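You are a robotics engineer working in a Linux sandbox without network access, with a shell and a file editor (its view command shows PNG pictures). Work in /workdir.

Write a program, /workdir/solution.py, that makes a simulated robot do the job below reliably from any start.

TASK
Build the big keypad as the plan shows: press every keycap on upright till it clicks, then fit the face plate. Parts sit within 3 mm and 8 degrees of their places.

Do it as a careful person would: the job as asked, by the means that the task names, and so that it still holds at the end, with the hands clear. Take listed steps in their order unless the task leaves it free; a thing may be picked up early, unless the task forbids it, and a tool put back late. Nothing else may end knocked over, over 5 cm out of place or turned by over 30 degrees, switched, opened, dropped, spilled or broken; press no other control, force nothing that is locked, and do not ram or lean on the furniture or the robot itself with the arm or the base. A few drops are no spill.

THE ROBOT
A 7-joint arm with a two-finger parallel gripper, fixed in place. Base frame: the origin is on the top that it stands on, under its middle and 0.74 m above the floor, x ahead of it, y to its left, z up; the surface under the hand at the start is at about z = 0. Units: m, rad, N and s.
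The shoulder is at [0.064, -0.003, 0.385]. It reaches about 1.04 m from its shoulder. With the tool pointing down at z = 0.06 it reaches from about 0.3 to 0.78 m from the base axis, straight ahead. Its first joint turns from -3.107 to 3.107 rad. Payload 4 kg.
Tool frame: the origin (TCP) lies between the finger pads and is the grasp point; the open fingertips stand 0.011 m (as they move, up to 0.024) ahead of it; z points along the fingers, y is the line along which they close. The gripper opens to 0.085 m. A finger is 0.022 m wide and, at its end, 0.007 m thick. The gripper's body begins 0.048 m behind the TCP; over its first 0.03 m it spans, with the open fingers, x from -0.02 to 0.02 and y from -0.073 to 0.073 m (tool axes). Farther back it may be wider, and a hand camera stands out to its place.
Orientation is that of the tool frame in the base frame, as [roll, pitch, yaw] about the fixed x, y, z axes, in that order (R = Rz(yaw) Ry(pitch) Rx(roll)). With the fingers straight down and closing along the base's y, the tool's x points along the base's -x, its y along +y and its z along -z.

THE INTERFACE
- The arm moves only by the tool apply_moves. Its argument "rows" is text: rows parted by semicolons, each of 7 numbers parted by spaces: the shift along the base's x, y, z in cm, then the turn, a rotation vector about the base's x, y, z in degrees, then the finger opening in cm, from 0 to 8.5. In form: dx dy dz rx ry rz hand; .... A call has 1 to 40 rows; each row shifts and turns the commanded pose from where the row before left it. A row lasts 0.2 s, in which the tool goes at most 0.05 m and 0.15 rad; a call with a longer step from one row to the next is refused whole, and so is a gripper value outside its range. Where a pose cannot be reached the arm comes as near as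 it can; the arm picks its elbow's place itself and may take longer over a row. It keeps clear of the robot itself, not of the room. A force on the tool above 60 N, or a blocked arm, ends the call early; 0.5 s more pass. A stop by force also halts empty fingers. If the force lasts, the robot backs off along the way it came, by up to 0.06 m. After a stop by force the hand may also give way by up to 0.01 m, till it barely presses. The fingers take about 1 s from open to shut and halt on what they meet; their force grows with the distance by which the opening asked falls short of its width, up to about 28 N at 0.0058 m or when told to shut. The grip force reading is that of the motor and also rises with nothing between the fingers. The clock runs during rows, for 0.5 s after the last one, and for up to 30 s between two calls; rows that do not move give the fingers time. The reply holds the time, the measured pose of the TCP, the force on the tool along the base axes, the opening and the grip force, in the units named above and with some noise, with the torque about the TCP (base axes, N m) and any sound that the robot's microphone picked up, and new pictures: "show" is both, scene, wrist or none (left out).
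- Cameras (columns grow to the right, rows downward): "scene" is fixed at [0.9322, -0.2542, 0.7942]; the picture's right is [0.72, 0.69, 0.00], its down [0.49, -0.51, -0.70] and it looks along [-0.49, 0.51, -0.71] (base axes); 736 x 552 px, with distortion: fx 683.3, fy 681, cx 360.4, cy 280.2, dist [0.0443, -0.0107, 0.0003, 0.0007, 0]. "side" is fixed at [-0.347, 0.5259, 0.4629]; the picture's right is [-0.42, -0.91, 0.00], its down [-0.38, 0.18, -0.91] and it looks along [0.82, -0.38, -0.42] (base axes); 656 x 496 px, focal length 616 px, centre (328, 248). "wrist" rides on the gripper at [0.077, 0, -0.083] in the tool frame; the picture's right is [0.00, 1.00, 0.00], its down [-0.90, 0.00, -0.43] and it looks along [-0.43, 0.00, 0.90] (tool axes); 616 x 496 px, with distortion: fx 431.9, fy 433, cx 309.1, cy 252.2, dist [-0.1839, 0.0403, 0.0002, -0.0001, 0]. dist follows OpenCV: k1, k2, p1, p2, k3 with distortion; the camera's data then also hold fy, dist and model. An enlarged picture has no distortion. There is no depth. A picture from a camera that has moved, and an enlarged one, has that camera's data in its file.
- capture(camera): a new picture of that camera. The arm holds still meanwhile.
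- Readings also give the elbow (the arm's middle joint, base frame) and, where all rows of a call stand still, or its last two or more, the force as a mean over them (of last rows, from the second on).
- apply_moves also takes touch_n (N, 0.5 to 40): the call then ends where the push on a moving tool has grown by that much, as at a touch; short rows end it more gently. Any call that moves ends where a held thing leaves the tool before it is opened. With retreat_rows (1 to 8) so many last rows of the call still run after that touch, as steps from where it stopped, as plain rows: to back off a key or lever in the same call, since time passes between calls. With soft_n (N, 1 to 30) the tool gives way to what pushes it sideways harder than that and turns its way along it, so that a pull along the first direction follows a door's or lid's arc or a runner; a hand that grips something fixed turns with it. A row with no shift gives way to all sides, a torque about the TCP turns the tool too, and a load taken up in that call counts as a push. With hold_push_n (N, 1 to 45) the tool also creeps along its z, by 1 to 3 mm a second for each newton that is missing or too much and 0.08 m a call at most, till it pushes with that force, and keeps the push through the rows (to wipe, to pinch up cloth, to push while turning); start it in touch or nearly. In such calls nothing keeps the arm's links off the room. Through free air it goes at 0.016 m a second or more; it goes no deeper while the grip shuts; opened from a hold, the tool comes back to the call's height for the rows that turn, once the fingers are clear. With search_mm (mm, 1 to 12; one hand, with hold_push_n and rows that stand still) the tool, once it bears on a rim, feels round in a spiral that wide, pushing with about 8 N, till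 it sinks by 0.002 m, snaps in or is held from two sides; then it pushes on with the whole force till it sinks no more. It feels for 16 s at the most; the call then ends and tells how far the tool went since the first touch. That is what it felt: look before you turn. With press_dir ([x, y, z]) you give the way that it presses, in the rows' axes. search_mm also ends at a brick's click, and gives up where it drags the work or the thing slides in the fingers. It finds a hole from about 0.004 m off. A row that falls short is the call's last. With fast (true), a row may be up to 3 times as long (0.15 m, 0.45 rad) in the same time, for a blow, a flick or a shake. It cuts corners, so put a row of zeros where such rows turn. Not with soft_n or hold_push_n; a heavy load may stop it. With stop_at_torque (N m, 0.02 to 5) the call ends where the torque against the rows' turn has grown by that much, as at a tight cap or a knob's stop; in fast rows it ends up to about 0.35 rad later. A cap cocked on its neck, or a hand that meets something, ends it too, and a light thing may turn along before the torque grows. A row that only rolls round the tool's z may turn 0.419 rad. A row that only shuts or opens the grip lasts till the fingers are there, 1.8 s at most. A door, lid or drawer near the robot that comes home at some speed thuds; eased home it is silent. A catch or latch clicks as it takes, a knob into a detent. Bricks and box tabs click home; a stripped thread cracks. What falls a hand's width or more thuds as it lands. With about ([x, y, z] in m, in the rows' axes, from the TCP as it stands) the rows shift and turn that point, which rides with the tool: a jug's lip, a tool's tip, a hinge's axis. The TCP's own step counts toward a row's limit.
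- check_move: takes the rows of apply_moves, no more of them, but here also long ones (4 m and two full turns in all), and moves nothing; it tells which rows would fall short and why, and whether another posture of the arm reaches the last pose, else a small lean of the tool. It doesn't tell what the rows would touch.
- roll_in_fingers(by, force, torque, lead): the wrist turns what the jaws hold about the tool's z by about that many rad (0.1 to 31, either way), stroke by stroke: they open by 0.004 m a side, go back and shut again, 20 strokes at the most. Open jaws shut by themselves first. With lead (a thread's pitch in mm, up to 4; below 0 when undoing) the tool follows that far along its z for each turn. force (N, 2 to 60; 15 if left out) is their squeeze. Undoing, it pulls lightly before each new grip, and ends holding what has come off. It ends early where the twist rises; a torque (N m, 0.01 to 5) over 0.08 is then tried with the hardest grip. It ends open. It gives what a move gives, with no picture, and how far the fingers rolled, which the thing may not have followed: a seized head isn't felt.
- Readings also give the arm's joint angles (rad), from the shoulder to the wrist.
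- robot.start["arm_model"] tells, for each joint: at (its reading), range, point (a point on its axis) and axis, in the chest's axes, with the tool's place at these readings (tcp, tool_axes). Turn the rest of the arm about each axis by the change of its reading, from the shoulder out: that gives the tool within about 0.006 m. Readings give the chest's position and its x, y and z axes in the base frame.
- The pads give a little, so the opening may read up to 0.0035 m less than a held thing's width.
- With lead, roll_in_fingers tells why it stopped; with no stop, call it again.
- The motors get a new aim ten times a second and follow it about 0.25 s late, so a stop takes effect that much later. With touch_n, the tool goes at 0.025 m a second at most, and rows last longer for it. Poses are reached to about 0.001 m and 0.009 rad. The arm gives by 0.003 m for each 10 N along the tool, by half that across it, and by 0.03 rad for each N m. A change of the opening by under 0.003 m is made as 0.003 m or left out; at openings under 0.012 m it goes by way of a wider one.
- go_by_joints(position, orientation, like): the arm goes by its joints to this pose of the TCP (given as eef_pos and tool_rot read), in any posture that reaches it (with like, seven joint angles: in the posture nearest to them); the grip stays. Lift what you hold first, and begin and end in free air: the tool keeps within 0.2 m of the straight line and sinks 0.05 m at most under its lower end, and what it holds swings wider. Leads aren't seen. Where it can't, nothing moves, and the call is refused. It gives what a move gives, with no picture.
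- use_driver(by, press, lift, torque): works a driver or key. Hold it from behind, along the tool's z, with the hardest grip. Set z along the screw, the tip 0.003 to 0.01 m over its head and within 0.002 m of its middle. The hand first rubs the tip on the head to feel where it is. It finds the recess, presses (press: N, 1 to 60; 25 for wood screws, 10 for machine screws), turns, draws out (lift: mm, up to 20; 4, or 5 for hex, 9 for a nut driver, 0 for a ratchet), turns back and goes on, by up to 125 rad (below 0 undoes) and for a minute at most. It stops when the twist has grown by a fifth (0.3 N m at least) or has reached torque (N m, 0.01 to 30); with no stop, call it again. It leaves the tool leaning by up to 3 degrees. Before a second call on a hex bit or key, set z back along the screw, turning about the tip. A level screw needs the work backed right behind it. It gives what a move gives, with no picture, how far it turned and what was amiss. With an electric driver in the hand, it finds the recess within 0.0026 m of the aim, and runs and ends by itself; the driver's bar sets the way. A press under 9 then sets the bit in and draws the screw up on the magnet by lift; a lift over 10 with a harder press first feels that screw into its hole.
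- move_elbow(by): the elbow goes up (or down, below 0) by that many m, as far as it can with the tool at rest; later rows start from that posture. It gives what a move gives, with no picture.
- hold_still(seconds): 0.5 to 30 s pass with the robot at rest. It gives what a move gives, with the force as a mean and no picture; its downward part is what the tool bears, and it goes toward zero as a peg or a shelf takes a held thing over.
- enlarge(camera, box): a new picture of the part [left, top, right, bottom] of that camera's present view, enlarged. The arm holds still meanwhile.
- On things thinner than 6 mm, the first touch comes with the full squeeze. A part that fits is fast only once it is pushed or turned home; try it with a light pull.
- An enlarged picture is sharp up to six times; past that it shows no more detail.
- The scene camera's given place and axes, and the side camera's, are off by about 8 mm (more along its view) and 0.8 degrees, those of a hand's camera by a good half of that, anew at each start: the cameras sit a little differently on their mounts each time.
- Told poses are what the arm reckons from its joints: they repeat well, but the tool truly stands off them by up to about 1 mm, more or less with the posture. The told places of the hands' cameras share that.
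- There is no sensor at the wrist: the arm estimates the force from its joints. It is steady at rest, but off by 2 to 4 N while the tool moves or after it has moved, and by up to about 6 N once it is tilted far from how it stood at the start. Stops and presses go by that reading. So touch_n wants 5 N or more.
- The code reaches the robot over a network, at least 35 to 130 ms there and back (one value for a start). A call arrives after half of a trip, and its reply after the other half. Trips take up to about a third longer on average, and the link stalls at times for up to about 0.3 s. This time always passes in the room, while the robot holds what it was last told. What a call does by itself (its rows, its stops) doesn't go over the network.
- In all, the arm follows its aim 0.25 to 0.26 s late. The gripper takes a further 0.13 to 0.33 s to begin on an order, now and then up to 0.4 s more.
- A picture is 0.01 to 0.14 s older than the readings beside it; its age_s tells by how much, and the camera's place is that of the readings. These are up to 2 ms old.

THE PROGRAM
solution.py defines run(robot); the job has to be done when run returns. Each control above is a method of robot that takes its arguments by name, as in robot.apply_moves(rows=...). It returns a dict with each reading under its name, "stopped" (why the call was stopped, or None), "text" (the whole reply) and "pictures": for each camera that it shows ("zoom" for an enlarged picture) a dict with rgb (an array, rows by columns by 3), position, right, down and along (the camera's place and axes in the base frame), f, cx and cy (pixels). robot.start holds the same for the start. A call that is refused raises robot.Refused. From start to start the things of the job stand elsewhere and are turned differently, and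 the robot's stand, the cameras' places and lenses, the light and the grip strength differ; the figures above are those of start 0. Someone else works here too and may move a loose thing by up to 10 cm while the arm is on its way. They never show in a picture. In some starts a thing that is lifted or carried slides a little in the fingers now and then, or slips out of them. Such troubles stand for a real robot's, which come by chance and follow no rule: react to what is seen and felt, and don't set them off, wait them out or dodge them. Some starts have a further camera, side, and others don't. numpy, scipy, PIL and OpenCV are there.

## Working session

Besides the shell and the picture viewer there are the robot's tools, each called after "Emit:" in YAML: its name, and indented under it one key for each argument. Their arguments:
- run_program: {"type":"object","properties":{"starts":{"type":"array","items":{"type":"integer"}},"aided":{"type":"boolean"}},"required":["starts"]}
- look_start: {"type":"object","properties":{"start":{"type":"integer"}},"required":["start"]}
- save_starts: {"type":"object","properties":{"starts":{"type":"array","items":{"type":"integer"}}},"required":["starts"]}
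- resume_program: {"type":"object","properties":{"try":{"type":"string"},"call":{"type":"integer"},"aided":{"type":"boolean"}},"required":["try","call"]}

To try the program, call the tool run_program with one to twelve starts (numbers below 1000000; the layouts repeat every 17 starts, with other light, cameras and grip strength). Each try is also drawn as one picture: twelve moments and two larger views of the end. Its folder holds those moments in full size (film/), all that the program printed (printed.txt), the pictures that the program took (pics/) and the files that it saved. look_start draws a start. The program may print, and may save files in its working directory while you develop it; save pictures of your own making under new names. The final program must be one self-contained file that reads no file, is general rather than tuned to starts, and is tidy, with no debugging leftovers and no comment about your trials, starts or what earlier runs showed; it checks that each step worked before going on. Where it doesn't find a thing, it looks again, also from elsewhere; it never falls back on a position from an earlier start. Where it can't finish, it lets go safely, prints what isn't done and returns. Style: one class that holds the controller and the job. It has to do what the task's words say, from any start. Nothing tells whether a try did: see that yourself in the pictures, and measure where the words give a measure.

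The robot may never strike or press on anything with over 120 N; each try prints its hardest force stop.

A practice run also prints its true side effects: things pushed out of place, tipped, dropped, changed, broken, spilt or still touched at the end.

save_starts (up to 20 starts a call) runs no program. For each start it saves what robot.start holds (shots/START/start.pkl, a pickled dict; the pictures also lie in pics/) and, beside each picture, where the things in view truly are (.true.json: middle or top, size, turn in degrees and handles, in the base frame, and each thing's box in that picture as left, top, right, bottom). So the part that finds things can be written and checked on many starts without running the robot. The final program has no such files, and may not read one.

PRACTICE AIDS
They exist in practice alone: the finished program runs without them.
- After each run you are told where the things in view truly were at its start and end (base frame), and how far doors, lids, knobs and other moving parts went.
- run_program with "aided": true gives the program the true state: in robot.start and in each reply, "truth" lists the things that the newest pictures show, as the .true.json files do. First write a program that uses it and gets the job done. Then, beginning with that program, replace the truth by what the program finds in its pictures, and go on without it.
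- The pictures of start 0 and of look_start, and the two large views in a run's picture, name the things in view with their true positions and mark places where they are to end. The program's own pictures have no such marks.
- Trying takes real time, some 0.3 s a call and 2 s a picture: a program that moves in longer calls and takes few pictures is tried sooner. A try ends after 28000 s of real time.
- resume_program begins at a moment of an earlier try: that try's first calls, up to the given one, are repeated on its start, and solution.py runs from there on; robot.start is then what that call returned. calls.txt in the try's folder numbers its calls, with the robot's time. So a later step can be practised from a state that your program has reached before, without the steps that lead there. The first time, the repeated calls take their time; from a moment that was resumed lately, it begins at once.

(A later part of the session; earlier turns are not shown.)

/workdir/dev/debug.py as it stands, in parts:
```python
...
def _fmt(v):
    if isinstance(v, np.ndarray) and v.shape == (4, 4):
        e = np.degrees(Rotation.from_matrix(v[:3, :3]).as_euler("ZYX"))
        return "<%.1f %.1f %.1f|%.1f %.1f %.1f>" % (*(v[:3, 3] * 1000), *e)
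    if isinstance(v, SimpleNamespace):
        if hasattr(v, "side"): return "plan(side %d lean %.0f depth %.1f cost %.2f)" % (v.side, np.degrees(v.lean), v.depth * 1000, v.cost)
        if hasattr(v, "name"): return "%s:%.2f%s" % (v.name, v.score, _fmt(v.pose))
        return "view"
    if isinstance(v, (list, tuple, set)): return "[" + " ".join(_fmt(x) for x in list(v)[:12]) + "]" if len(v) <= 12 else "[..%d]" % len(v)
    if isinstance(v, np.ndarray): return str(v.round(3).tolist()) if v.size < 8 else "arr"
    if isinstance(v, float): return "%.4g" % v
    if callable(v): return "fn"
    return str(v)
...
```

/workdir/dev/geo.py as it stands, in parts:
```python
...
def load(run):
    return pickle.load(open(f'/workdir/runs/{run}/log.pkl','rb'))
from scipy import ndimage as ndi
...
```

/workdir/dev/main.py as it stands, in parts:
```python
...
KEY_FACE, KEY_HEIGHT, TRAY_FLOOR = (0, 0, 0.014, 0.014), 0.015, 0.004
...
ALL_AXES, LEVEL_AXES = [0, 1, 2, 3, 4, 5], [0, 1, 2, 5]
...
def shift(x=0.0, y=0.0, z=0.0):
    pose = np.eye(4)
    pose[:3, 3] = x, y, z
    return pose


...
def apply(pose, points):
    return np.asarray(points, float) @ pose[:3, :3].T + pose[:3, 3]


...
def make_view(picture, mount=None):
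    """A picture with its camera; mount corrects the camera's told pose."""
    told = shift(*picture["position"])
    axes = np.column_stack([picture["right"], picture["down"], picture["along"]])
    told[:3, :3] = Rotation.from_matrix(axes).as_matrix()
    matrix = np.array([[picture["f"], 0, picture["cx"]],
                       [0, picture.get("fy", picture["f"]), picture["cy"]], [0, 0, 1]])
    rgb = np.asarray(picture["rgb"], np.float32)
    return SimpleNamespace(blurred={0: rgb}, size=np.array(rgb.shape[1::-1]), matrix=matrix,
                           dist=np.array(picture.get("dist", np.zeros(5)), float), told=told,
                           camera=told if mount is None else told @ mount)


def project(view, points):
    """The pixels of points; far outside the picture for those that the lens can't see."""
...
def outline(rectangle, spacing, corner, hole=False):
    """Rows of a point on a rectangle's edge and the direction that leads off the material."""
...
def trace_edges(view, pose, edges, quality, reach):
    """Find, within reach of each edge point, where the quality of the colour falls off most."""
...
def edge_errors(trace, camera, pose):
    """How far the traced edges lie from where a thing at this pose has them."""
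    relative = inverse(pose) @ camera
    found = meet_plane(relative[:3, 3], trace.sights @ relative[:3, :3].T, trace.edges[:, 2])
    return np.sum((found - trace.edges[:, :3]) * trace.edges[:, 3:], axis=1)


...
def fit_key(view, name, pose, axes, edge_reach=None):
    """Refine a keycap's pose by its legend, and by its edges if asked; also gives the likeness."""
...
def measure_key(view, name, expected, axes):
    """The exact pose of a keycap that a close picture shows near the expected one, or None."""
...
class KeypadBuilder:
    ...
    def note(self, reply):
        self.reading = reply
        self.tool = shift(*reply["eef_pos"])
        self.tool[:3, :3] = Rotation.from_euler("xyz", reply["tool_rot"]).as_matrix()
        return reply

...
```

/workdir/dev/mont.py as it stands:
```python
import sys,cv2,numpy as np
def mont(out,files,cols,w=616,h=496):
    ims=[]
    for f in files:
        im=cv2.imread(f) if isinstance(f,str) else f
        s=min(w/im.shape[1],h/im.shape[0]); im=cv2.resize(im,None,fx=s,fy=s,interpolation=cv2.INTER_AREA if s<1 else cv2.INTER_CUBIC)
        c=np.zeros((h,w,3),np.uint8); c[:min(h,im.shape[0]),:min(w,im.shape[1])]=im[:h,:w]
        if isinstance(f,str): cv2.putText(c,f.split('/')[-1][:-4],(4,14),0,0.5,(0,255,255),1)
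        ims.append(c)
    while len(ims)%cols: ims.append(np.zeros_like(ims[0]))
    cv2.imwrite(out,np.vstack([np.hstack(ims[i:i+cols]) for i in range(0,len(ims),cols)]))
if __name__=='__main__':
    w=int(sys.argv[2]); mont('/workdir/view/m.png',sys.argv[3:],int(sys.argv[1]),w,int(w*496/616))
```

```bash
cd /workdir/dev; sed -n 305,375p part2.py
```

```text
        for x, y in DOWELS:
            points += [walls(self.board, (x, y, 0.008, 0.008), 0, POST_TOP),
                       walls(self.board, (x, y, 0.003, 0.003), POST_TOP, DOWEL_TOP)]
        return np.vstack(points)

    def obstacles(self, name):
        """Points on all that is known to stand on the table, but for the named part."""
        points = [self.board_obstacles()]
        keys = {**self.keys, **{other: self.seat(other) for other in self.seated}}
        points += [walls(pose, KEY_FACE, -KEY_HEIGHT, 0) for other, pose in keys.items() if other != name]
        if self.plate is not None and name != "plate":
            points += [walls(self.plate, PLATE, -PLATE_THICKNESS, 0), walls(self.plate, DISPLAY, 0, DISPLAY_HEIGHT)]
        return np.vstack(points)

    def way_out(self, grasp):
        """Two poses from a grasp on: straight up past the neighbours, then back along the fingers."""
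        raised = shift(z=0.018) @ grasp
        return [raised, raised @ shift(z=-0.045)]

    def plan_grasp(self, name, face, seat, sides, depths, opening):
        """The easiest way to take a part by the block under a face, so as to set it on its seat."""
        obstacles, posts = self.obstacles(name), self.board_obstacles()
        obstacles = obstacles[np.argsort(np.linalg.norm(obstacles - face[:3, 3], axis=1))[:2500]]
        failures = [grasp for grasp in self.failed_grasps if apart(grasp.face, face) < 0.008]
        plans = []
        for side, lean, depth in product(sides, np.radians(np.arange(-30, 56, 5)), depths):
            grip = pinch(side * np.pi / 2, lean, depth)
            grasp, placed = face @ grip, seat @ grip
            if not all(map(self.reachable, [grasp] + self.way_out(grasp))):
                continue
            direct = self.can_place(placed, posts)
            cost = (abs(lean) + 0.08 * abs(self.twist_of(grasp)) + 30 * (depths[0] - depth)
                    + (0.06 * abs(self.twist_of(placed)) if direct else 0.5)
                    + 150 * max(0, 0.004 - clearance(grasp, opening, obstacles))
                    + sum(1.0 if failure.side % 2 == side % 2 else 0 for failure in failures)
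                    + sum(0.5 if failure.side == side and abs(failure.lean - lean) < 0.1 else 0
                          for failure in failures))
            plans.append(SimpleNamespace(face=face, side=side, lean=lean, depth=depth, grip=grip, cost=cost))
        return sorted(plans, key=lambda plan: plan.cost)

    def can_place(self, tool, posts):
        return (self.reachable(tool) and abs(angles_of(tool)[1]) < 0.55
                and clearance(tool, SEAT_OPENING, posts) > 0.0015)

    def first_passable(self, plans, opening):
        """The first plan that the arm can follow, with some play, clear of itself and its stand."""
        for plan in [plan for plan in plans if plan.depth == plans[0].depth][:30]:
            grasp = plan.face @ plan.grip
            raised, ready = self.way_out(grasp)
            play = [shift(x, y) @ grasp for x, y in ((0.002, 0.002), (0.002, -0.002), (-0.002, -0.002), (-0.002, 0.002))]
            for timing in ((0, 1), (0, 0.5), (0.5, 1)):
                poses = self.route(ready, 0.1, timing)
                if min(map(self.reach_margin, poses)) > -0.005:
                    break
            if self.passable(poses + [raised] + play + [raised], opening):
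                return plan
        return None

    def grasp(self, plan, face, width):
        """Come down on a part from the ready pose, take it and lift it; tells whether it is held."""
        grasp = face @ plan.grip
        raised, ready = self.way_out(grasp)
        if self.move([ready, shift(z=0.004) @ raised], step=0.012, touch_n=2 * TOUCH) and self.settle(raised, 0.001, 0.02):
            if not self.move([grasp], step=0.004, touch_n=TOUCH):
                self.move([shift(z=0.0007) @ self.tool])
            if fingertip_height(inverse(face) @ self.tool) < -0.0045:
                opening = self.opening
                self.set_opening(0.0)
                if self.holds(width):
                    self.held = inverse(self.tool) @ face
                    if self.move(self.way_out(self.tool), step=0.015) and self.holds(width):
```

Emit:
run_program:
  starts: [0]

```text
start 0: the program ran to its end; ended at 10958 s after 3067 calls; force stops 0; side effects: pressed on kit shelves with the arm or base; picture: runs/006_start0/film.png
truly, at the start (base frame, m): face plate middle [0.712, 0.33, 0.018], turned 0.0 degrees; number keycap middle [0.09, 0.239, 0.012], turned 8.0 degrees; clear keycap middle [0.15, 0.239, 0.012], turned -5.0 degrees; number keycap middle [0.21, 0.239, 0.012], turned 84.0 degrees; number keycap middle [0.27, 0.239, 0.012], turned -12.0 degrees; number keycap middle [0.09, 0.311, 0.012], turned -6.0 degrees; number keycap middle [0.15, 0.311, 0.012], turned -88.0 degrees; confirm keycap middle [0.21, 0.311, 0.012], turned 4.0 degrees; number keycap middle [0.27, 0.311, 0.012], turned 14.0 degrees; number keycap middle [0.621, 0.195, 0.012], turned -7.0 degrees; number keycap middle [0.681, 0.194, 0.012], turned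 6.0 degrees; cancel keycap middle [0.741, 0.194, 0.012], turned -3.0 degrees; number keycap middle [0.801, 0.193, 0.012], turned 93.0 degrees; keypad plan middle [0.439, 0.555, 0.133], turned 0.0 degrees; switch board middle [0.45, 0.27, 0.029], turned 0.0 degrees; small keycap tray middle [0.18, 0.275, 0.006], turned 0.0 degrees
truly, at the end (base frame, m): face plate middle [0.712, 0.33, 0.018], turned 0.0 degrees; number keycap middle [0.09, 0.239, 0.012], turned 8.0 degrees; clear keycap middle [0.516, 0.183, 0.042], turned 5.0 degrees; number keycap middle [0.393, 0.05, 0.008], turned 14.0 degrees; number keycap middle [0.455, 0.15, 0.039], turned 3.0 degrees; number keycap middle [0.383, 0.248, 0.05], turned 0.0 degrees; number keycap middle [0.379, 0.249, 0.035], turned 5.0 degrees; confirm keycap middle [0.494, 0.443, 0.014], turned -120.0 degrees; number keycap middle [0.468, 0.206, 0.039], turned 10.0 degrees; number keycap middle [0.612, 0.112, 0.008], turned 14.0 degrees; number keycap middle [0.531, 0.087, 0.008], turned 1.0 degrees; cancel keycap middle [0.45, 0.085, 0.008], turned 1.0 degrees; number keycap middle [0.43, 0.25, 0.035], turned 0.0 degrees; switch board middle [0.426, 0.19, 0.029], turned 1.0 degrees; small keycap tray middle [0.18, 0.275, 0.006], turned 0.0 degrees; keypad plan middle [0.439, 0.555, 0.133], turned 0.0 degrees
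one
    measure_key(view 4 <386.8 249.2 84.3|0.7 0.0 -0.0> [0 1 2 5 4]) #3046-3046 t10837 -> <386.5 248.8 84.2|0.6 0.4 -0.0>
  measure_held_key(4 <-0.6 0.2 13.9|-0.8 -2.2 179.8>) #3045-3046 t10837 -> <-0.9 0.5 14.0|-0.7 -2.6 179.8>
      #3051 apply_moves {'touch_n': 6} pos [0.3868, 0.2495, 0.0723] F [4.9, 1.3, 4.2] w 0.0282 heard None went None stop: stopped in row 4: the force on the tool changed by as much as was asked; the commanded pose now lies on the ro
      #3052 apply_moves {'hold_push_n': 28, 'search_mm': 4} pos [0.3867, 0.2498, 0.0721] F [8.0, -2.2, 10.0] w 0.0282 heard None went [-0.0002, 0.0001, 0.0] stop: None
      #3053 apply_moves {'hold_push_n': 38, 'search_mm': 4} pos [0.387, 0.2496, 0.072] F [4.7, 1.3, 11.4] w 0.0282 heard None went [0.0004, -0.0002, -0.0001] stop: None
      #3054 apply_moves {'hold_push_n': 45, 'search_mm': 4} pos [0.3869, 0.249, 0.0721] F [6.5, 0.0, 10.1] w 0.0282 heard None went [0.0001, -0.0007, 0.0] stop: None
    measure_key(view 4 <387.0 249.3 85.0|0.8 0.3 -0.1> [0 1 2 5 4]) #3057-3057 t10897 -> <387.4 249.7 84.9|1.0 0.3 -0.1>
  measure_held_key(4 <-0.9 0.5 14.0|-0.7 -2.6 179.8>) #3056-3057 t10897 -> <-0.6 0.1 14.1|-0.9 -2.6 179.8>
      #3059 apply_moves {'touch_n': 6} pos [0.386, 0.2505, 0.0723] F [5.6, 1.5, 4.5] w 0.0282 heard None went None stop: stopped in row 6: the force on the tool changed by as much as was asked; the commanded pose now lies on the ro
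      #3060 apply_moves {'hold_push_n': 28, 'search_mm': 4} pos [0.3856, 0.2499, 0.072] F [6.2, -1.4, 10.3] w 0.0282 heard None went [-0.0011, -0.0004, -0.0001] stop: None
      #3061 apply_moves {'hold_push_n': 38, 'search_mm': 4} pos [0.3857, 0.2497, 0.0719] F [6.4, -0.1, 8.9] w 0.0282 heard None went [0.0003, -0.0002, -0.0001] stop: None
      #3062 apply_moves {'hold_push_n': 45, 'search_mm': 4} pos [0.3854, 0.2494, 0.0721] F [6.4, -1.2, 10.4] w 0.0282 heard None went [0.0, -0.0005, 0.0] stop: None
      #3064 apply_moves {'touch_n': 6} pos [0.3824, 0.2486, 0.0722] F [3.8, 1.1, 1.8] w 0.0282 heard None went None stop: stopped in row 9: the force on the tool changed by as much as was asked; the commanded pose now lies on the ro
    put_down_here() #3063-3067 t10958 -> None
  set_aside(<-0.6 0.1 14.1|-0.9 -2.6 179.8> 0.015) #3063-3067 t10958 -> None
press_on(4 <-0.8 -0.7 13.0|0.1 0.1 179.8>) #3033-3067 t10958 -> False
Not done: keycaps 1, 2, 3, Cancel, 4, 5, 6, Clear, 7, 8, 9, Confirm are not on, so the face plate is not fitted either.
cpu 551.184071562
```

```bash
cd /workdir/runs/006_start0; head -c 14000 printed.txt | cut -c1-330; wc printed.txt
```

```text
      #1 go_by_joints {} pos [0.2822, 0.3565, 0.2002] F [1.2, -0.5, 0.2] w 0.0851 heard None went None stop: None
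straighten_arm() #0-1 t7 -> None
calibrate(<447.1 267.2 22.0|0.6 0.0 0.0>) #6-26 t32 -> True
  MOUNT <-2.6 -0.3 -7.2|-0.0 0.3 0.6> BOARD <449.3 270.1 29.4|0.6 0.0 0.0>
take_stock(view) #30-30 t35 -> None
  STOCK 2<210.4 239.6 21.0|84.6 0.0 0.0> 7<93.1 240.1 25.3|8.4 0.0 0.0> 4<89.5 309.7 20.0|-5.1 0.0 0.0> 9<270.4 239.9 20.1|-11.3 0.0 0.0> 6<269.5 311.7 19.5|15.3 0.0 0.0> 1<149.8 310.6 21.2|-87.6 0.0 0.0> Clear<150.9 239.3 22.2|-4.0 0.0 0.0> Confirm<209.7 311.5 22.8|4.7 0.0 0.0> plate None
take_stock(view) #34-34 t44 -> None
  STOCK 2<210.4 239.6 21.0|84.6 0.0 0.0> 7<93.1 240.1 25.3|8.4 0.0 0.0> 4<89.5 309.7 20.0|-5.1 0.0 0.0> 9<270.4 239.9 20.1|-11.3 0.0 0.0> 6<269.5 311.7 19.5|15.3 0.0 0.0> 1<149.8 310.6 21.2|-87.6 0.0 0.0> Clear<150.9 239.3 22.2|-4.0 0.0 0.0> Confirm<209.7 311.5 22.8|4.7 0.0 0.0> 5<801.0 194.7 21.6|93.3 0.0 0.0> 3<621.7 194.1 21.
  first_passable([..92] 0.038) #34-35 t44 -> plan(side 0 lean 0 depth 10.5 cost 0.05)
  measure_key(view 8 <681.4 194.1 20.7|6.5 0.0 0.0> [0 1 2 3 4 5]) #38-38 t53 -> <681.3 194.4 20.7|6.3 -0.1 -0.1>
  grasp(plan(side 0 lean 0 depth 10.5 cost 0.05) <681.3 194.4 20.7|6.3 0.0 0.0> 0.028) #38-43 t61 -> True
pick_key(8) #34-43 t61 -> <-0.2 -0.2 13.4|-0.4 -0.1 180.0>
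    measure_key(view 8 <428.7 207.3 84.8|0.9 -0.2 -0.2> [0 1 2 5 4]) #46-46 t64 -> <428.5 206.7 83.9|1.4 2.1 -0.2>
  measure_held_key(8 <-0.2 -0.2 13.4|-0.4 -0.1 180.0>) #45-46 t64 -> <-0.4 0.4 14.3|-0.9 -2.4 180.0>
      #51 apply_moves {'touch_n': 6} pos [0.4283, 0.2083, 0.0703] F [2.0, -1.2, 1.0] w 0.0282 heard None went None stop: stopped in row 6: the force on the tool changed by as much as was asked; the commanded pose now lies on the ro
      #52 apply_moves {'hold_push_n': 28, 'search_mm': 4} pos [0.426, 0.206, 0.0658] F [-1.1, -0.9, 11.7] w 0.0282 heard None went [-0.0023, -0.0024, -0.0001] stop: None
      #53 apply_moves {'hold_push_n': 38, 'search_mm': 4} pos [0.4264, 0.2045, 0.066] F [0.0, 0.0, 9.9] w 0.0282 heard None went [0.0002, -0.0015, -0.0001] stop: None
      #54 apply_moves {'hold_push_n': 45, 'search_mm': 4} pos [0.4279, 0.1975, 0.066] F [-2.2, 3.3, 6.9] w 0.0282 heard None went [0.0015, -0.0068, 0.0] stop: None
    measure_key(view 8 <428.7 207.7 85.4|0.2 0.3 -0.0> [0 1 2 5 4]) #58-58 t124 -> <428.4 207.9 85.6|0.1 2.4 -0.0>
  measure_held_key(8 <-0.4 0.4 14.3|-0.9 -2.4 180.0>) #57-58 t124 -> <-0.8 0.2 14.2|-0.8 -4.5 180.0>
      #62 apply_moves {'touch_n': 6} pos [0.4284, 0.2081, 0.072] F [1.1, -1.2, 2.5] w 0.0282 heard None went None stop: stopped in row 5: the force on the tool changed by as much as was asked; the commanded pose now lies on the ro
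      #63 apply_moves {'hold_push_n': 28, 'search_mm': 4} pos [0.4281, 0.208, 0.0719] F [2.3, -0.9, 8.8] w 0.0282 heard None went [-0.0007, -0.0001, 0.0] stop: None
      #64 apply_moves {'hold_push_n': 38, 'search_mm': 4} pos [0.4277, 0.2082, 0.0718] F [2.6, -2.6, 11.6] w 0.0282 heard None went [-0.0003, -0.0001, 0.0] stop: None
      #65 apply_moves {'hold_push_n': 45, 'search_mm': 4} pos [0.4277, 0.2079, 0.0718] F [1.3, -0.4, 9.1] w 0.0282 heard None went [0.0, -0.0003, 0.0] stop: None
    measure_key(view 8 <428.9 208.4 85.0|0.8 0.0 -0.0> [0 1 2 5 4]) #68-68 t182 -> <428.9 208.3 85.0|0.7 0.2 -0.0>
  measure_held_key(8 <-0.8 0.2 14.2|-0.8 -4.5 180.0>) #67-68 t182 -> <-0.8 0.2 14.2|-0.7 -4.6 180.0>
      #70 apply_moves {'touch_n': 6} pos [0.4286, 0.208, 0.0722] F [1.4, -1.3, 2.5] w 0.0282 heard None went None stop: stopped in row 5: the force on the tool changed by as much as was asked; the commanded pose now lies on the ro
      #71 apply_moves {'hold_push_n': 28, 'search_mm': 4} pos [0.4288, 0.2081, 0.0722] F [0.1, -5.0, 11.9] w 0.0282 heard None went [0.0001, 0.0, 0.0] stop: None
      #72 apply_moves {'hold_push_n': 38, 'search_mm': 4} pos [0.4291, 0.2075, 0.0722] F [1.0, 0.9, 5.7] w 0.0282 heard None went [0.0005, -0.0006, 0.0] stop: None
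      #73 apply_moves {'hold_push_n': 45, 'search_mm': 4} pos [0.4288, 0.2074, 0.0722] F [3.5, -3.7, 8.4] w 0.0282 heard None went [-0.0003, 0.0, 0.0] stop: None
      #77 apply_moves {'touch_n': 6} pos [0.5304, 0.1109, 0.0303] F [1.3, -2.0, 3.0] w 0.0282 heard None went None stop: stopped in row 19: the force on the tool changed by as much as was asked; the commanded pose now lies on the r
    put_down_here() #76-80 t248 -> None
  set_aside(<-0.8 0.2 14.2|-0.7 -4.6 180.0> 0.015) #74-80 t248 -> <531.1 111.0 15.9|15.0 0.0 0.0>
press_on(8 <-0.2 -0.2 13.4|-0.4 -0.1 180.0>) #43-80 t248 -> False
  first_passable([..102] 0.038) #80-81 t248 -> plan(side 0 lean 0 depth 10.5 cost 0.03)
  measure_key(view 8 <531.1 111.0 15.9|15.0 0.0 0.0> [0 1 2 3 4 5]) #83-83 t253 -> <532.2 111.9 16.6|15.0 -0.2 0.0>
  grasp(plan(side 0 lean 0 depth 10.5 cost 0.03) <532.2 111.9 16.6|15.0 0.0 0.0> 0.028) #83-88 t261 -> True
pick_key(8) #80-88 t261 -> <-0.2 0.0 13.5|0.5 0.0 180.0>
    measure_key(view 8 <429.2 207.6 85.3|0.6 0.0 0.1> [0 1 2 5 4]) #91-91 t263 -> <429.5 207.4 84.8|1.8 2.6 0.1>
  measure_held_key(8 <-0.2 0.0 13.5|0.5 0.0 180.0>) #90-91 t263 -> <0.1 0.3 14.0|-0.7 -2.6 180.0>
      #95 apply_moves {'touch_n': 6} pos [0.4286, 0.2087, 0.0724] F [1.4, -1.1, 2.0] w 0.0282 heard None went None stop: stopped in row 5: the force on the tool changed by as much as was asked; the commanded pose now lies on the ro
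      #96 apply_moves {'hold_push_n': 28, 'search_mm': 4} pos [0.4285, 0.2086, 0.0723] F [2.4, -3.2, 9.6] w 0.0282 heard None went [0.0, -0.0001, 0.0] stop: None
      #97 apply_moves {'hold_push_n': 38, 'search_mm': 4} pos [0.4283, 0.2084, 0.0724] F [0.2, -1.3, 9.2] w 0.0282 heard None went [-0.0002, -0.0004, 0.0001] stop: None
      #98 apply_moves {'hold_push_n': 45, 'search_mm': 4} pos [0.4281, 0.2083, 0.0722] F [-0.9, -1.6, 8.1] w 0.0282 heard None went [0.0, -0.0004, 0.0] stop: None
    measure_key(view 8 <428.8 207.5 84.3|0.4 0.3 -0.0> [0 1 2 5 4]) #101-101 t322 -> <428.6 207.6 83.7|0.4 0.6 -0.0>
  measure_held_key(8 <0.1 0.3 14.0|-0.7 -2.6 180.0>) #100-101 t322 -> <-0.1 0.2 14.6|-0.7 -2.9 180.0>
      #103 apply_moves {'touch_n': 6} pos [0.4284, 0.2082, 0.0722] F [-0.2, 0.0, 3.4] w 0.0282 heard None went None stop: stopped in row 5: the force on the tool changed by as much as was asked; the commanded pose now lies on the ro
      #104 apply_moves {'hold_push_n': 28, 'search_mm': 4} pos [0.4271, 0.2085, 0.0721] F [2.5, -1.7, 7.3] w 0.0282 heard None went [-0.0014, 0.0001, 0.0001] stop: None
      #105 apply_moves {'hold_push_n': 38, 'search_mm': 4} pos [0.427, 0.2078, 0.072] F [3.9, -0.6, 9.4] w 0.0282 heard None went [0.0002, -0.0007, 0.0] stop: None
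      #106 apply_moves {'hold_push_n': 45, 'search_mm': 4} pos [0.4262, 0.2081, 0.072] F [2.1, -1.7, 8.8] w 0.0282 heard None went [-0.0005, 0.0, 0.0] stop: None
    measure_key(view 8 <429.3 207.9 85.2|0.6 0.2 0.3> [0 1 2 5 4]) #109-109 t378 -> <428.9 207.9 85.3|0.5 0.4 0.3>
  measure_held_key(8 <-0.1 0.2 14.6|-0.7 -2.9 180.0>) #108-109 t378 -> <-0.6 0.2 14.5|-0.6 -3.0 180.0>
      #111 apply_moves {'touch_n': 6} pos [0.4293, 0.2088, 0.0722] F [0.1, -1.3, 1.2] w 0.0282 heard None went None stop: stopped in row 5: the force on the tool changed by as much as was asked; the commanded pose now lies on the ro
      #112 apply_moves {'hold_push_n': 28, 'search_mm': 4} pos [0.4285, 0.2089, 0.072] F [1.7, -0.4, 9.0] w 0.0282 heard None went [-0.0008, 0.0003, 0.0] stop: None
      #113 apply_moves {'hold_push_n': 38, 'search_mm': 4} pos [0.4306, 0.2166, 0.0654] F [0.2, -1.0, 4.0] w 0.0282 heard None went [0.0022, 0.0075, -0.0066] stop: stopped in row 2: it sank and bears again, or is held from two sides; the commanded pose is now the measured o
      #114 apply_moves {'hold_push_n': 45, 'search_mm': 4} pos [0.4224, 0.2243, 0.0658] F [-0.9, -4.0, 8.5] w 0.0282 heard None went [-0.0084, 0.0079, 0.0004] stop: None
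      #118 apply_moves {'touch_n': 6} pos [0.5306, 0.1104, 0.0303] F [2.2, -0.4, 1.8] w 0.0282 heard None went None stop: stopped in row 19: the force on the tool changed by as much as was asked; the commanded pose now lies on the r
    put_down_here() #117-121 t433 -> None
  set_aside(<-0.6 0.2 14.5|-0.6 -3.0 180.0> 0.015) #115-121 t433 -> <531.1 111.0 15.9|15.0 0.0 0.0>
press_on(8 <-0.2 0.0 13.5|0.5 0.0 180.0>) #88-121 t433 -> False
  first_passable([..102] 0.038) #121-122 t433 -> plan(side 0 lean 0 depth 10.5 cost 0.03)
  measure_key(view 8 <531.1 111.0 15.9|15.0 0.0 0.0> [0 1 2 3 4 5]) #124-124 t439 -> <531.6 110.6 16.5|15.1 -0.1 0.0>
  grasp(plan(side 0 lean 0 depth 10.5 cost 0.03) <531.6 110.6 16.5|15.1 0.0 0.0> 0.028) #124-129 t447 -> True
pick_key(8) #121-129 t447 -> <-0.0 0.2 13.1|0.1 -0.3 -179.9>
    measure_key(view 8 <428.3 207.7 84.4|0.6 -0.0 -0.1> [0 1 2 5 4]) #132-132 t449 -> <428.2 207.8 83.2|1.4 2.5 -0.1>
  measure_held_key(8 <-0.0 0.2 13.1|0.1 -0.3 -179.9>) #131-132 t449 -> <-0.2 0.1 14.3|-0.7 -2.7 -179.9>
      #136 apply_moves {'touch_n': 6} pos [0.4285, 0.2076, 0.0721] F [1.1, -0.7, 2.2] w 0.0282 heard None went None stop: stopped in row 5: the force on the tool changed by as much as was asked; the commanded pose now lies on the ro
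      #137 apply_moves {'hold_push_n': 28, 'search_mm': 4} pos [0.4288, 0.2071, 0.0722] F [2.0, -0.2, 6.7] w 0.0282 heard None went [0.0001, -0.0007, 0.0001] stop: None
      #138 apply_moves {'hold_push_n': 38, 'search_mm': 4} pos [0.4289, 0.2063, 0.0721] F [1.9, 0.9, 8.2] w 0.0282 heard None went [0.0002, -0.0007, 0.0] stop: None
      #139 apply_moves {'hold_push_n': 45, 'search_mm': 4} pos [0.4288, 0.2058, 0.0723] F [3.6, -1.0, 8.6] w 0.0282 heard None went [0.0002, -0.0006, 0.0] stop: None
    measure_key(view 8 <429.2 208.3 84.6|1.1 0.2 0.1> [0 1 2 5 4]) #142-142 t508 -> <429.1 208.2 84.8|1.0 0.6 0.1>
  measure_held_key(8 <-0.2 0.1 14.3|-0.7 -2.7 -179.9>) #141-142 t508 -> <-0.3 0.2 14.1|-0.6 -3.1 -179.9>
      #144 apply_moves {'touch_n': 6} pos [0.4288, 0.208, 0.072] F [0.5, -0.9, 1.7] w 0.0282 heard None went None stop: stopped in row 5: the force on the tool changed by as much as was asked; the commanded pose now lies on the ro
      #145 apply_moves {'hold_push_n': 28, 'search_mm': 4} pos [0.4288, 0.2079, 0.072] F [3.3, -1.5, 8.1] w 0.0282 heard None went [-0.0001, -0.0002, 0.0] stop: None
      #146 apply_moves {'hold_push_n': 38, 'search_mm': 4} pos [0.4292, 0.2076, 0.0719] F [0.6, -1.2, 7.1] w 0.0282 heard None went [0.0006, -0.0003, 0.0] stop: None
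      #147 apply_moves {'hold_push_n': 45, 'search_mm': 4} pos [0.429, 0.2073, 0.0722] F [2.9, 1.9, 8.4] w 0.0282 heard None went [0.0002, -0.0004, 0.0001] stop: None
    measure_key(view 8 <429.2 207.8 84.4|0.7 0.2 -0.1> [0 1 2 5 4]) #150-150 t564 -> <429.6 207.6 84.6|0.6 0.1 -0.1>
  measure_held_key(8 <-0.3 0.2 14.1|-0.6 -3.1 -179.9>) #149-150 t564 -> <0.1 0.4 13.9|-0.5 -3.1 -179.9>
      #152 apply_moves {'touch_n': 6} pos [0.4282, 0.2086, 0.0722] F [0.8, 0.1, 2.6] w 0.0282 heard None went None stop: stopped in row 5: the force on the tool changed by as much as was asked; the commanded pose now lies on the ro
      #153 apply_moves {'hold_push_n': 28, 'search_mm': 4} pos [0.4291, 0.2081, 0.072] F [4.8, -1.3, 8.9] w 0.0282 heard None went [0.0005, -0.0005, 0.0] stop: None
      #154 apply_moves {'hold_push_n': 38, 'search_mm': 4} pos [0.4292, 0.2077, 0.072] F [1.1, -0.9, 9.0] w 0.0282 heard None went [0.0004, -0.0004, 0.0] stop: None
      #155 apply_moves {'hold_push_n': 45, 'search_mm': 4} pos [0.4295, 0.2073, 0.0721] F [0.9, -0.2, 8.9] w 0.0282 heard None went [0.0005, -0.0005, 0.0001] stop: None
      #159 apply_moves {'touch_n': 6} pos [0.5301, 0.1111, 0.03] F [1.1, -1.3, 1.8] w 0.0282 heard None went None stop: stopped in row 19: the force on the tool changed by as much as was asked; the commanded pose now lies on the r
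    put_down_here() #158-162 t631 -> None
  set_aside(<0.1 0.4 13.9|-0.5 -3.1 -179.9> 0.015) #156-162 t631 -> <531.1 111.0 15.9|15.0 0.0 0.0>
press_on(8 <-0.0 0.2 13.1|0.1 -0.3 -179.9>) #129-162 t631 -> False
  first_passable([..102] 0.038) #162-163 t631 -> plan(side 0 lean 0 depth 10.5 cost 0.03)
  measure_key(view 8 <531.1 111.0 15.9|15.0 0.0 0.0> [0 1 2 3 4 5]) #165-165 t636 -> <531.5 111.5 16.5|14.7 -0.1 0.0>
  grasp(plan(side 0 lean 0 depth 10.5 cost 0.03) <531.5 111.5 16.5|14.7 0.0 0.0> 0.028) #165-170 t645 -> True
pick_key(8) #162-170 t645 -> <0.2 -0.3 12.6|-0.2 -0.1 -179.8>
    measure_key(view 8 <429.2 207.7 84.4|1.0 0.2 -0.1> [0 1 2 5 4]) #173-173 t647 -> <429.3 207.1 83.6|1.8 2.5 -0.1>
  measure_held_key(8 <0.2 -0.3 12.6|-0.2 -0.1 -179.8>) #172-173 t647 -> <0.3 0.4 13.4|-1.1 -2.4 -179.8>
      #175 apply_moves {'touch_n': 6} pos [0.4287, 0.2082, 0.0715] F [1.3, -0.8, 2.3] w 0.0282 heard None went None stop: stopped in row 6: the force on the tool changed by as much as was asked; the commanded pose now lies on the ro
      #176 apply_moves {'hold_push_n': 28, 'search_mm': 4} pos [0.4295, 0.2085, 0.0717] F [1.2, -1.0, 9.6] w 0.0282 heard None went [0.0005, 0.0, 0.0001] stop: None
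      #177 apply_moves {'hold_push_n': 38, 'search_mm': 4} pos [0.4299, 0.2084, 0.0716] F [0.1, -3.4, 8.9] w 0.0282 heard None went [0.0006, -0.0002, 0.0] stop: None
      #178 apply_moves {'hold_push_n': 45, 'search_mm': 4} pos [0.4308, 0.208, 0.0717] F [2.4, -1.5, 7.8] w 0.0282 heard None went [0.0009, -0.0002, 0.0] stop: None
    measure_key(view 8 <429.4 207.1 84.4|0.7 -0.0 0.5> [0 1 2 5 4]) #181-181 t703 -> <429.1 207.6 84.6|0.6 0.2 0.5>
  measure_held_key(8 <0.3 0.4 13.4|-1.1 -2.4 -179.8>) #180-181 t703 -> <-0.1 -0.2 13.2|-1.0 -2.6 -179.8>
      #186 apply_moves {'touch_n': 6} pos [0.4288, 0.2085, 0.0714] F [0.6, -1.8, 1.2] w 0.0282 heard None went None stop: stopped in row 5: the force on the tool changed by as much as was asked; the commanded pose now lies on the ro
      #187 apply_moves {'hold_push_n': 28, 'search_mm': 4} po
  1869  43633 276014 printed.txt
```

View /workdir/runs/006_start0/film.png

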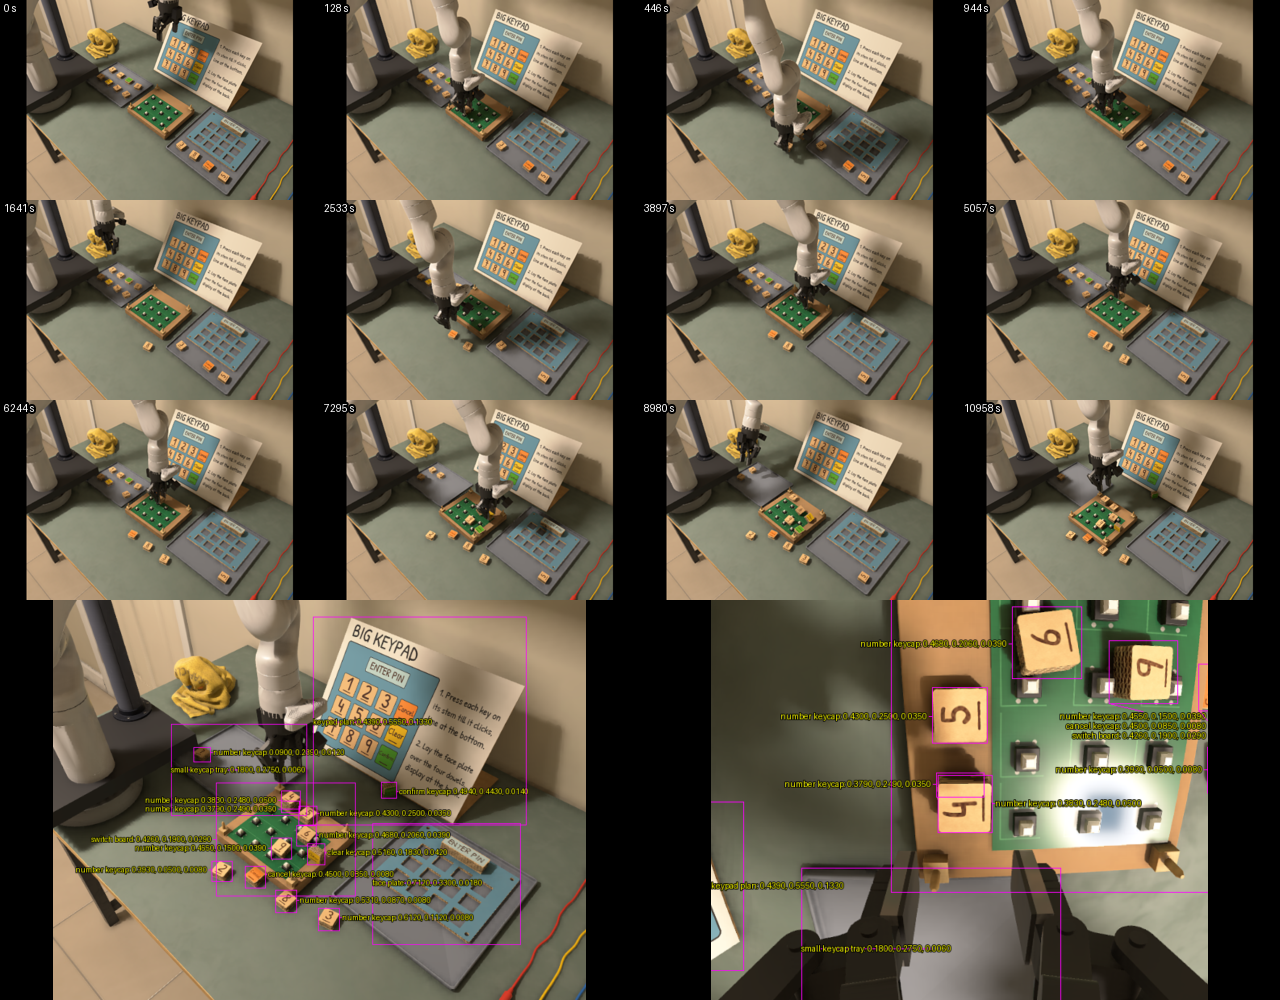

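```bash
cd /workdir/runs/006_start0; ls pics | head -40; ls film; sed -n 36,60p calls.txt | cut -c1-250
```

```text
000_scene.json
000_scene.png
000_side.json
000_side.png
000_wrist.json
000_wrist.png
003_scene.json
003_scene.png
007_wrist.json
007_wrist.png
012_wrist.json
012_wrist.png
016_wrist.json
016_wrist.png
021_wrist.json
021_wrist.png
026_wrist.json
026_wrist.png
031_wrist.json
031_wrist.png
035_wrist.json
035_wrist.png
041_wrist.json
041_wrist.png
046_zoom.json
046_zoom.png
056_zoom.json
056_zoom.png
072_zoom.json
072_zoom.png
086_zoom.json
086_zoom.png
1016_zoom.json
1016_zoom.png
1024_zoom.json
1024_zoom.png
1033_zoom.json
1033_zoom.png
1041_zoom.json
1041_zoom.png
00_0s.png
01_128s.png
02_446s.png
03_944s.png
04_1641s.png
05_2533s.png
06_3897s.png
07_5057s.png
08_6244s.png
09_7295s.png
10_8980s.png
11_10958s.png
36 50.1 s check_move
37 52.7 s apply_moves
38 52.8 s enlarge
39 55.5 s apply_moves
40 56.5 s apply_moves
41 58.0 s apply_moves
42 59.2 s apply_moves
43 61.0 s apply_moves
44 61.1 s check_move
45 63.7 s apply_moves
46 63.8 s enlarge
47 65.8 s apply_moves
48 66.8 s apply_moves
49 67.8 s apply_moves
50 68.8 s apply_moves
51 70.7 s apply_moves
52 88.0 s apply_moves
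53 104.8 s apply_moves
54 121.6 s apply_moves
55 122.8 s apply_moves
56 122.9 s check_move
57 124.1 s apply_moves
58 124.2 s enlarge
59 126.1 s apply_moves
60 127.1 s apply_moves
```

```bash
cd /workdir/runs/006_start0; ls pics | sort -n | grep png | head -20 | tr '\n' ' '; cd ../../dev; python3 mont.py 3 500 ../runs/006_start0/pics/{021_wrist,035_wrist,041_wrist,046_zoom,056_zoom,072_zoom}.png
```

```text
000_scene.png 000_side.png 000_wrist.png 003_scene.png 007_wrist.png 012_wrist.png 016_wrist.png 021_wrist.png 026_wrist.png 031_wrist.png 035_wrist.png 041_wrist.png 046_zoom.png 056_zoom.png 072_zoom.png 086_zoom.png 105_zoom.png 113_zoom.png 127_zoom.png 137_zoom.png 
```

View /workdir/view/m.png

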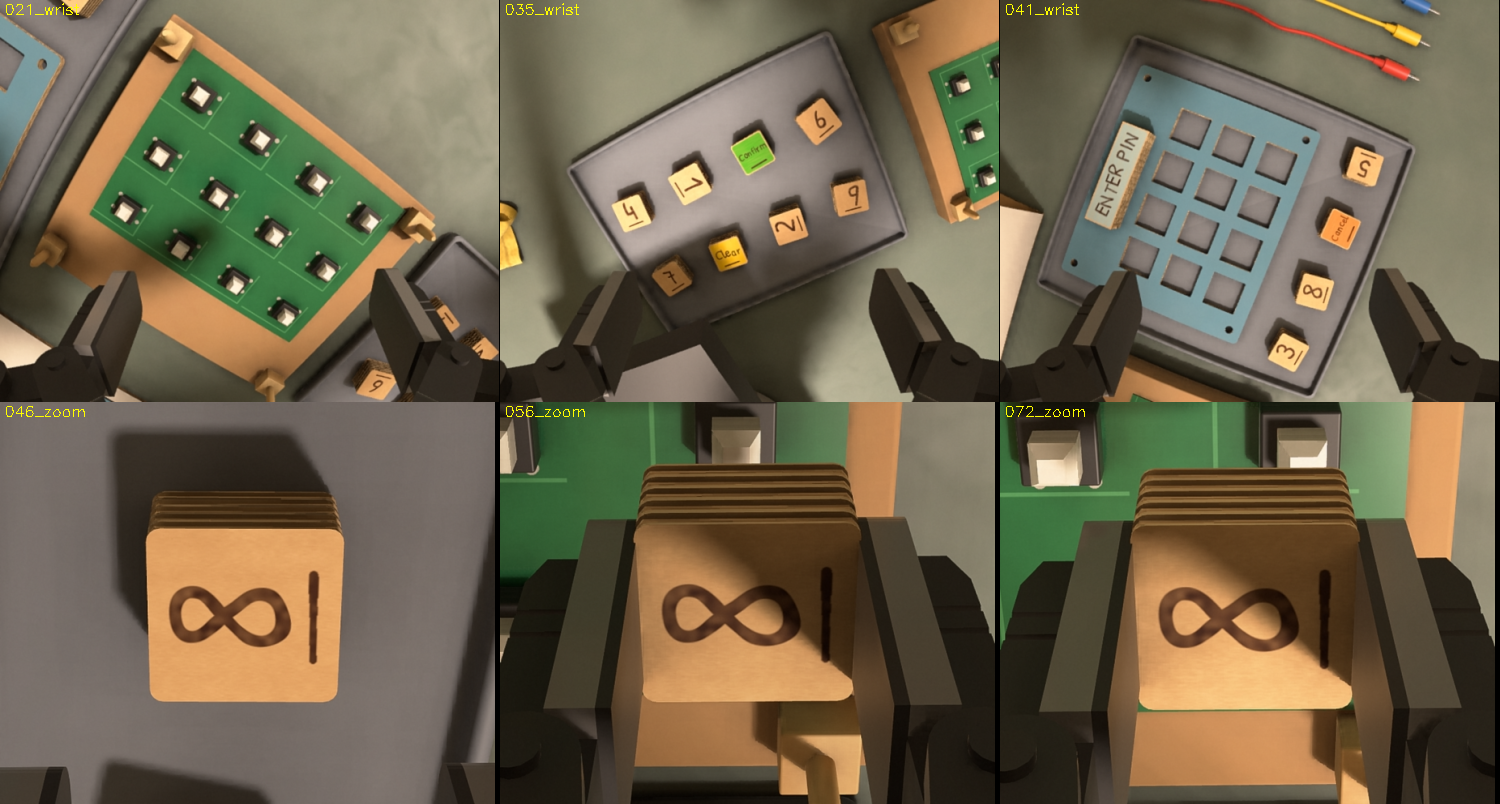

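```bash
cd /workdir/dev; cat ../runs/006_start0/pics/056_zoom.json; cat > lib.py <<'EOF'
import sys, json, pickle, glob, os
sys.path.insert(0,'/workdir/dev')
from main import *
import main
from PIL import Image
def fmt(v):
    if v is None: return 'None'
    e=np.degrees(Rotation.from_matrix(v[:3,:3]).as_euler("ZYX"))
    return "<%.1f %.1f %.1f|%.1f %.1f %.1f>"%(*(v[:3,3]*1000),*e)
def pose_of(s):
    a=[float(x) for x in s.strip('<>').replace('|',' ').split()]
    p=shift(*(np.array(a[:3])/1000)); p[:3,:3]=Rotation.from_euler("ZYX",a[3:],degrees=True).as_matrix(); return p
def tool_of(rep):
    t=shift(*rep['eef_pos']); t[:3,:3]=Rotation.from_euler('xyz',rep['tool_rot']).as_matrix(); return t
class Run:
    def __init__(s,name):
        s.dir=glob.glob('/workdir/runs/%s*'%name)[0]
        d=pickle.load(open(s.dir+'/log.pkl','rb')); s.log=d['log']; s.mount=d['mount']; s.board=d['board']
        files=sorted([f for f in glob.glob(s.dir+'/pics/*.png') if not os.path.basename(f).startswith('000_')],key=lambda f:int(os.path.basename(f).split('_')[0]))
        calls=[(e[0],c,p) for e in s.log for c,p in e[4].items()]
        s.pics={}
        if len(files)==len(calls):
            for f,(n,c,p) in zip(files,calls): s.pics[n]=(f,c,p)
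        else:
            js=[(f,json.load(open(f[:-3]+'json'))) for f in files]; i=0
            for n,c,p in calls:
                if i<len(js) and js[i][0].endswith(c+'.png') and np.allclose(js[i][1]['position'],p['position'],atol=2e-4): s.pics[n]=(js[i][0],c,p); i+=1
    def view(s,n,mount=True):
        f,c,p=s.pics[n]
        return make_view(dict(p,rgb=np.array(Image.open(f).convert('RGB'))), s.mount if (mount and c in('wrist','zoom')) else None)
    def tool(s,n):
        for e in reversed(s.log[:n]):
            if 'eef_pos' in e[3]: return tool_of(e[3])
    def rep(s,n): return s.log[n-1][3]
def draw(view,pts,col=(0,255,255),img=None,r=1):
    if img is None: img=view.blurred[0].astype(np.uint8).copy()
    for u,v in project(view,pts):
        if abs(u)<5000 and abs(v)<5000: cv2.circle(img,(int(u*16),int(v*16)),r*16,col,-1,cv2.LINE_AA,4)
    return img
def save(imgs,cols=3,w=500,path='/workdir/view/m.png'):
    h=max(int(i.shape[0]*w/i.shape[1]) for i in imgs); rows=(len(imgs)+cols-1)//cols
    out=np.zeros((rows*h,cols*w,3),np.uint8)
    for k,i in enumerate(imgs):
        j=cv2.resize(i,(w,int(i.shape[0]*w/i.shape[1])),interpolation=cv2.INTER_AREA)
        out[k//cols*h:k//cols*h+j.shape[0],k%cols*w:k%cols*w+w]=j
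    Image.fromarray(out).save(path)
EOF
cat > t2.py <<'EOF'
from lib import *
R=Run('006'); print(len(R.pics))
ims=[]
for n,exp in((38,'<681.4 194.1 20.7|6.5 0.0 0.0>'),(46,'<428.7 207.3 84.8|0.9 -0.2 -0.2>')):
    v=R.view(n); e=pose_of(exp)
    p=measure_key(v,'8',e,ALL_AXES if n==38 else LEVEL_AXES+[4]); print(fmt(p))
    ed=outline(KEY_FACE,0.0015,0.003)
    tr=trace_edges(v,p,ed,brightness,0.0005)
    print(np.round(edge_errors(tr,v.camera,p)*1000,2))
    im=draw(v,apply(p,ed[:,:3]),r=2); im=draw(v,apply(v.camera,tr.sights),(255,0,0),im,r=2); ims.append(im)
    print('legend only',fmt(fit_key(v,'8',p,LEVEL_AXES+[4])[0]))
save(ims,2,750)
EOF
python3 t2.py
```

```text
{"position": [0.5051, 0.2078, 0.1816], "right": [0.0099, -1.0, 0.0024], "down": [-0.9045, -0.008, 0.4265], "along": [-0.4265, -0.0064, -0.9045], "f": 1241.5, "cx": 289.8, "cy": -20.2, "age_s": 0.116}350
<681.3 194.4 20.7|6.3 -0.1 -0.0>
[-0.   -0.01  0.   -0.01  0.   -0.01 -0.   -0.   -0.    0.   -0.01  0.01
 -0.    0.01  0.    0.    0.   -0.    0.02  0.    0.    0.01 -0.   -0.
 -0.   -0.01 -0.01 -0.01 -0.    0.    0.    0.01 -0.01 -0.01 -0.01 -0.
  0.   -0.01 -0.01 -0.   -0.01 -0.01 -0.   -0.01  0.    0.01 -0.   -0.
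  0.01  0.   -0.    0.01  0.   -0.    0.    0.01  0.01  0.01  0.    0.01
  0.01  0.   -0.01 -0.01 -0.01  0.01  0.   -0.   -0.01 -0.    0.01  0.01]
legend only <681.2 194.4 20.6|6.5 0.1 -0.0>
<428.5 206.7 83.8|1.3 2.1 -0.2>
[-0.31  0.62  0.33 -0.01 -0.01  0.03  0.02  0.01 -0.01 -0.01 -0.01 -0.01
 -0.01 -0.01 -0.03 -0.04 -0.06 -0.04 -0.06 -0.05 -0.04 -0.04 -0.06  0.
 -0.06 -0.08 -0.07 -0.04 -0.03 -0.04 -0.05 -0.05 -0.05 -0.04 -0.04 -0.05
 -0.04  0.63  0.4   0.11  0.16 -0.01  0.01  0.01  0.02  0.02  0.04  0.04
  0.04  0.05  0.05  0.07  0.07  0.08  0.07  0.07  0.07  0.07  0.08]
legend only <428.5 206.8 84.5|1.6 0.2 -0.2>
```

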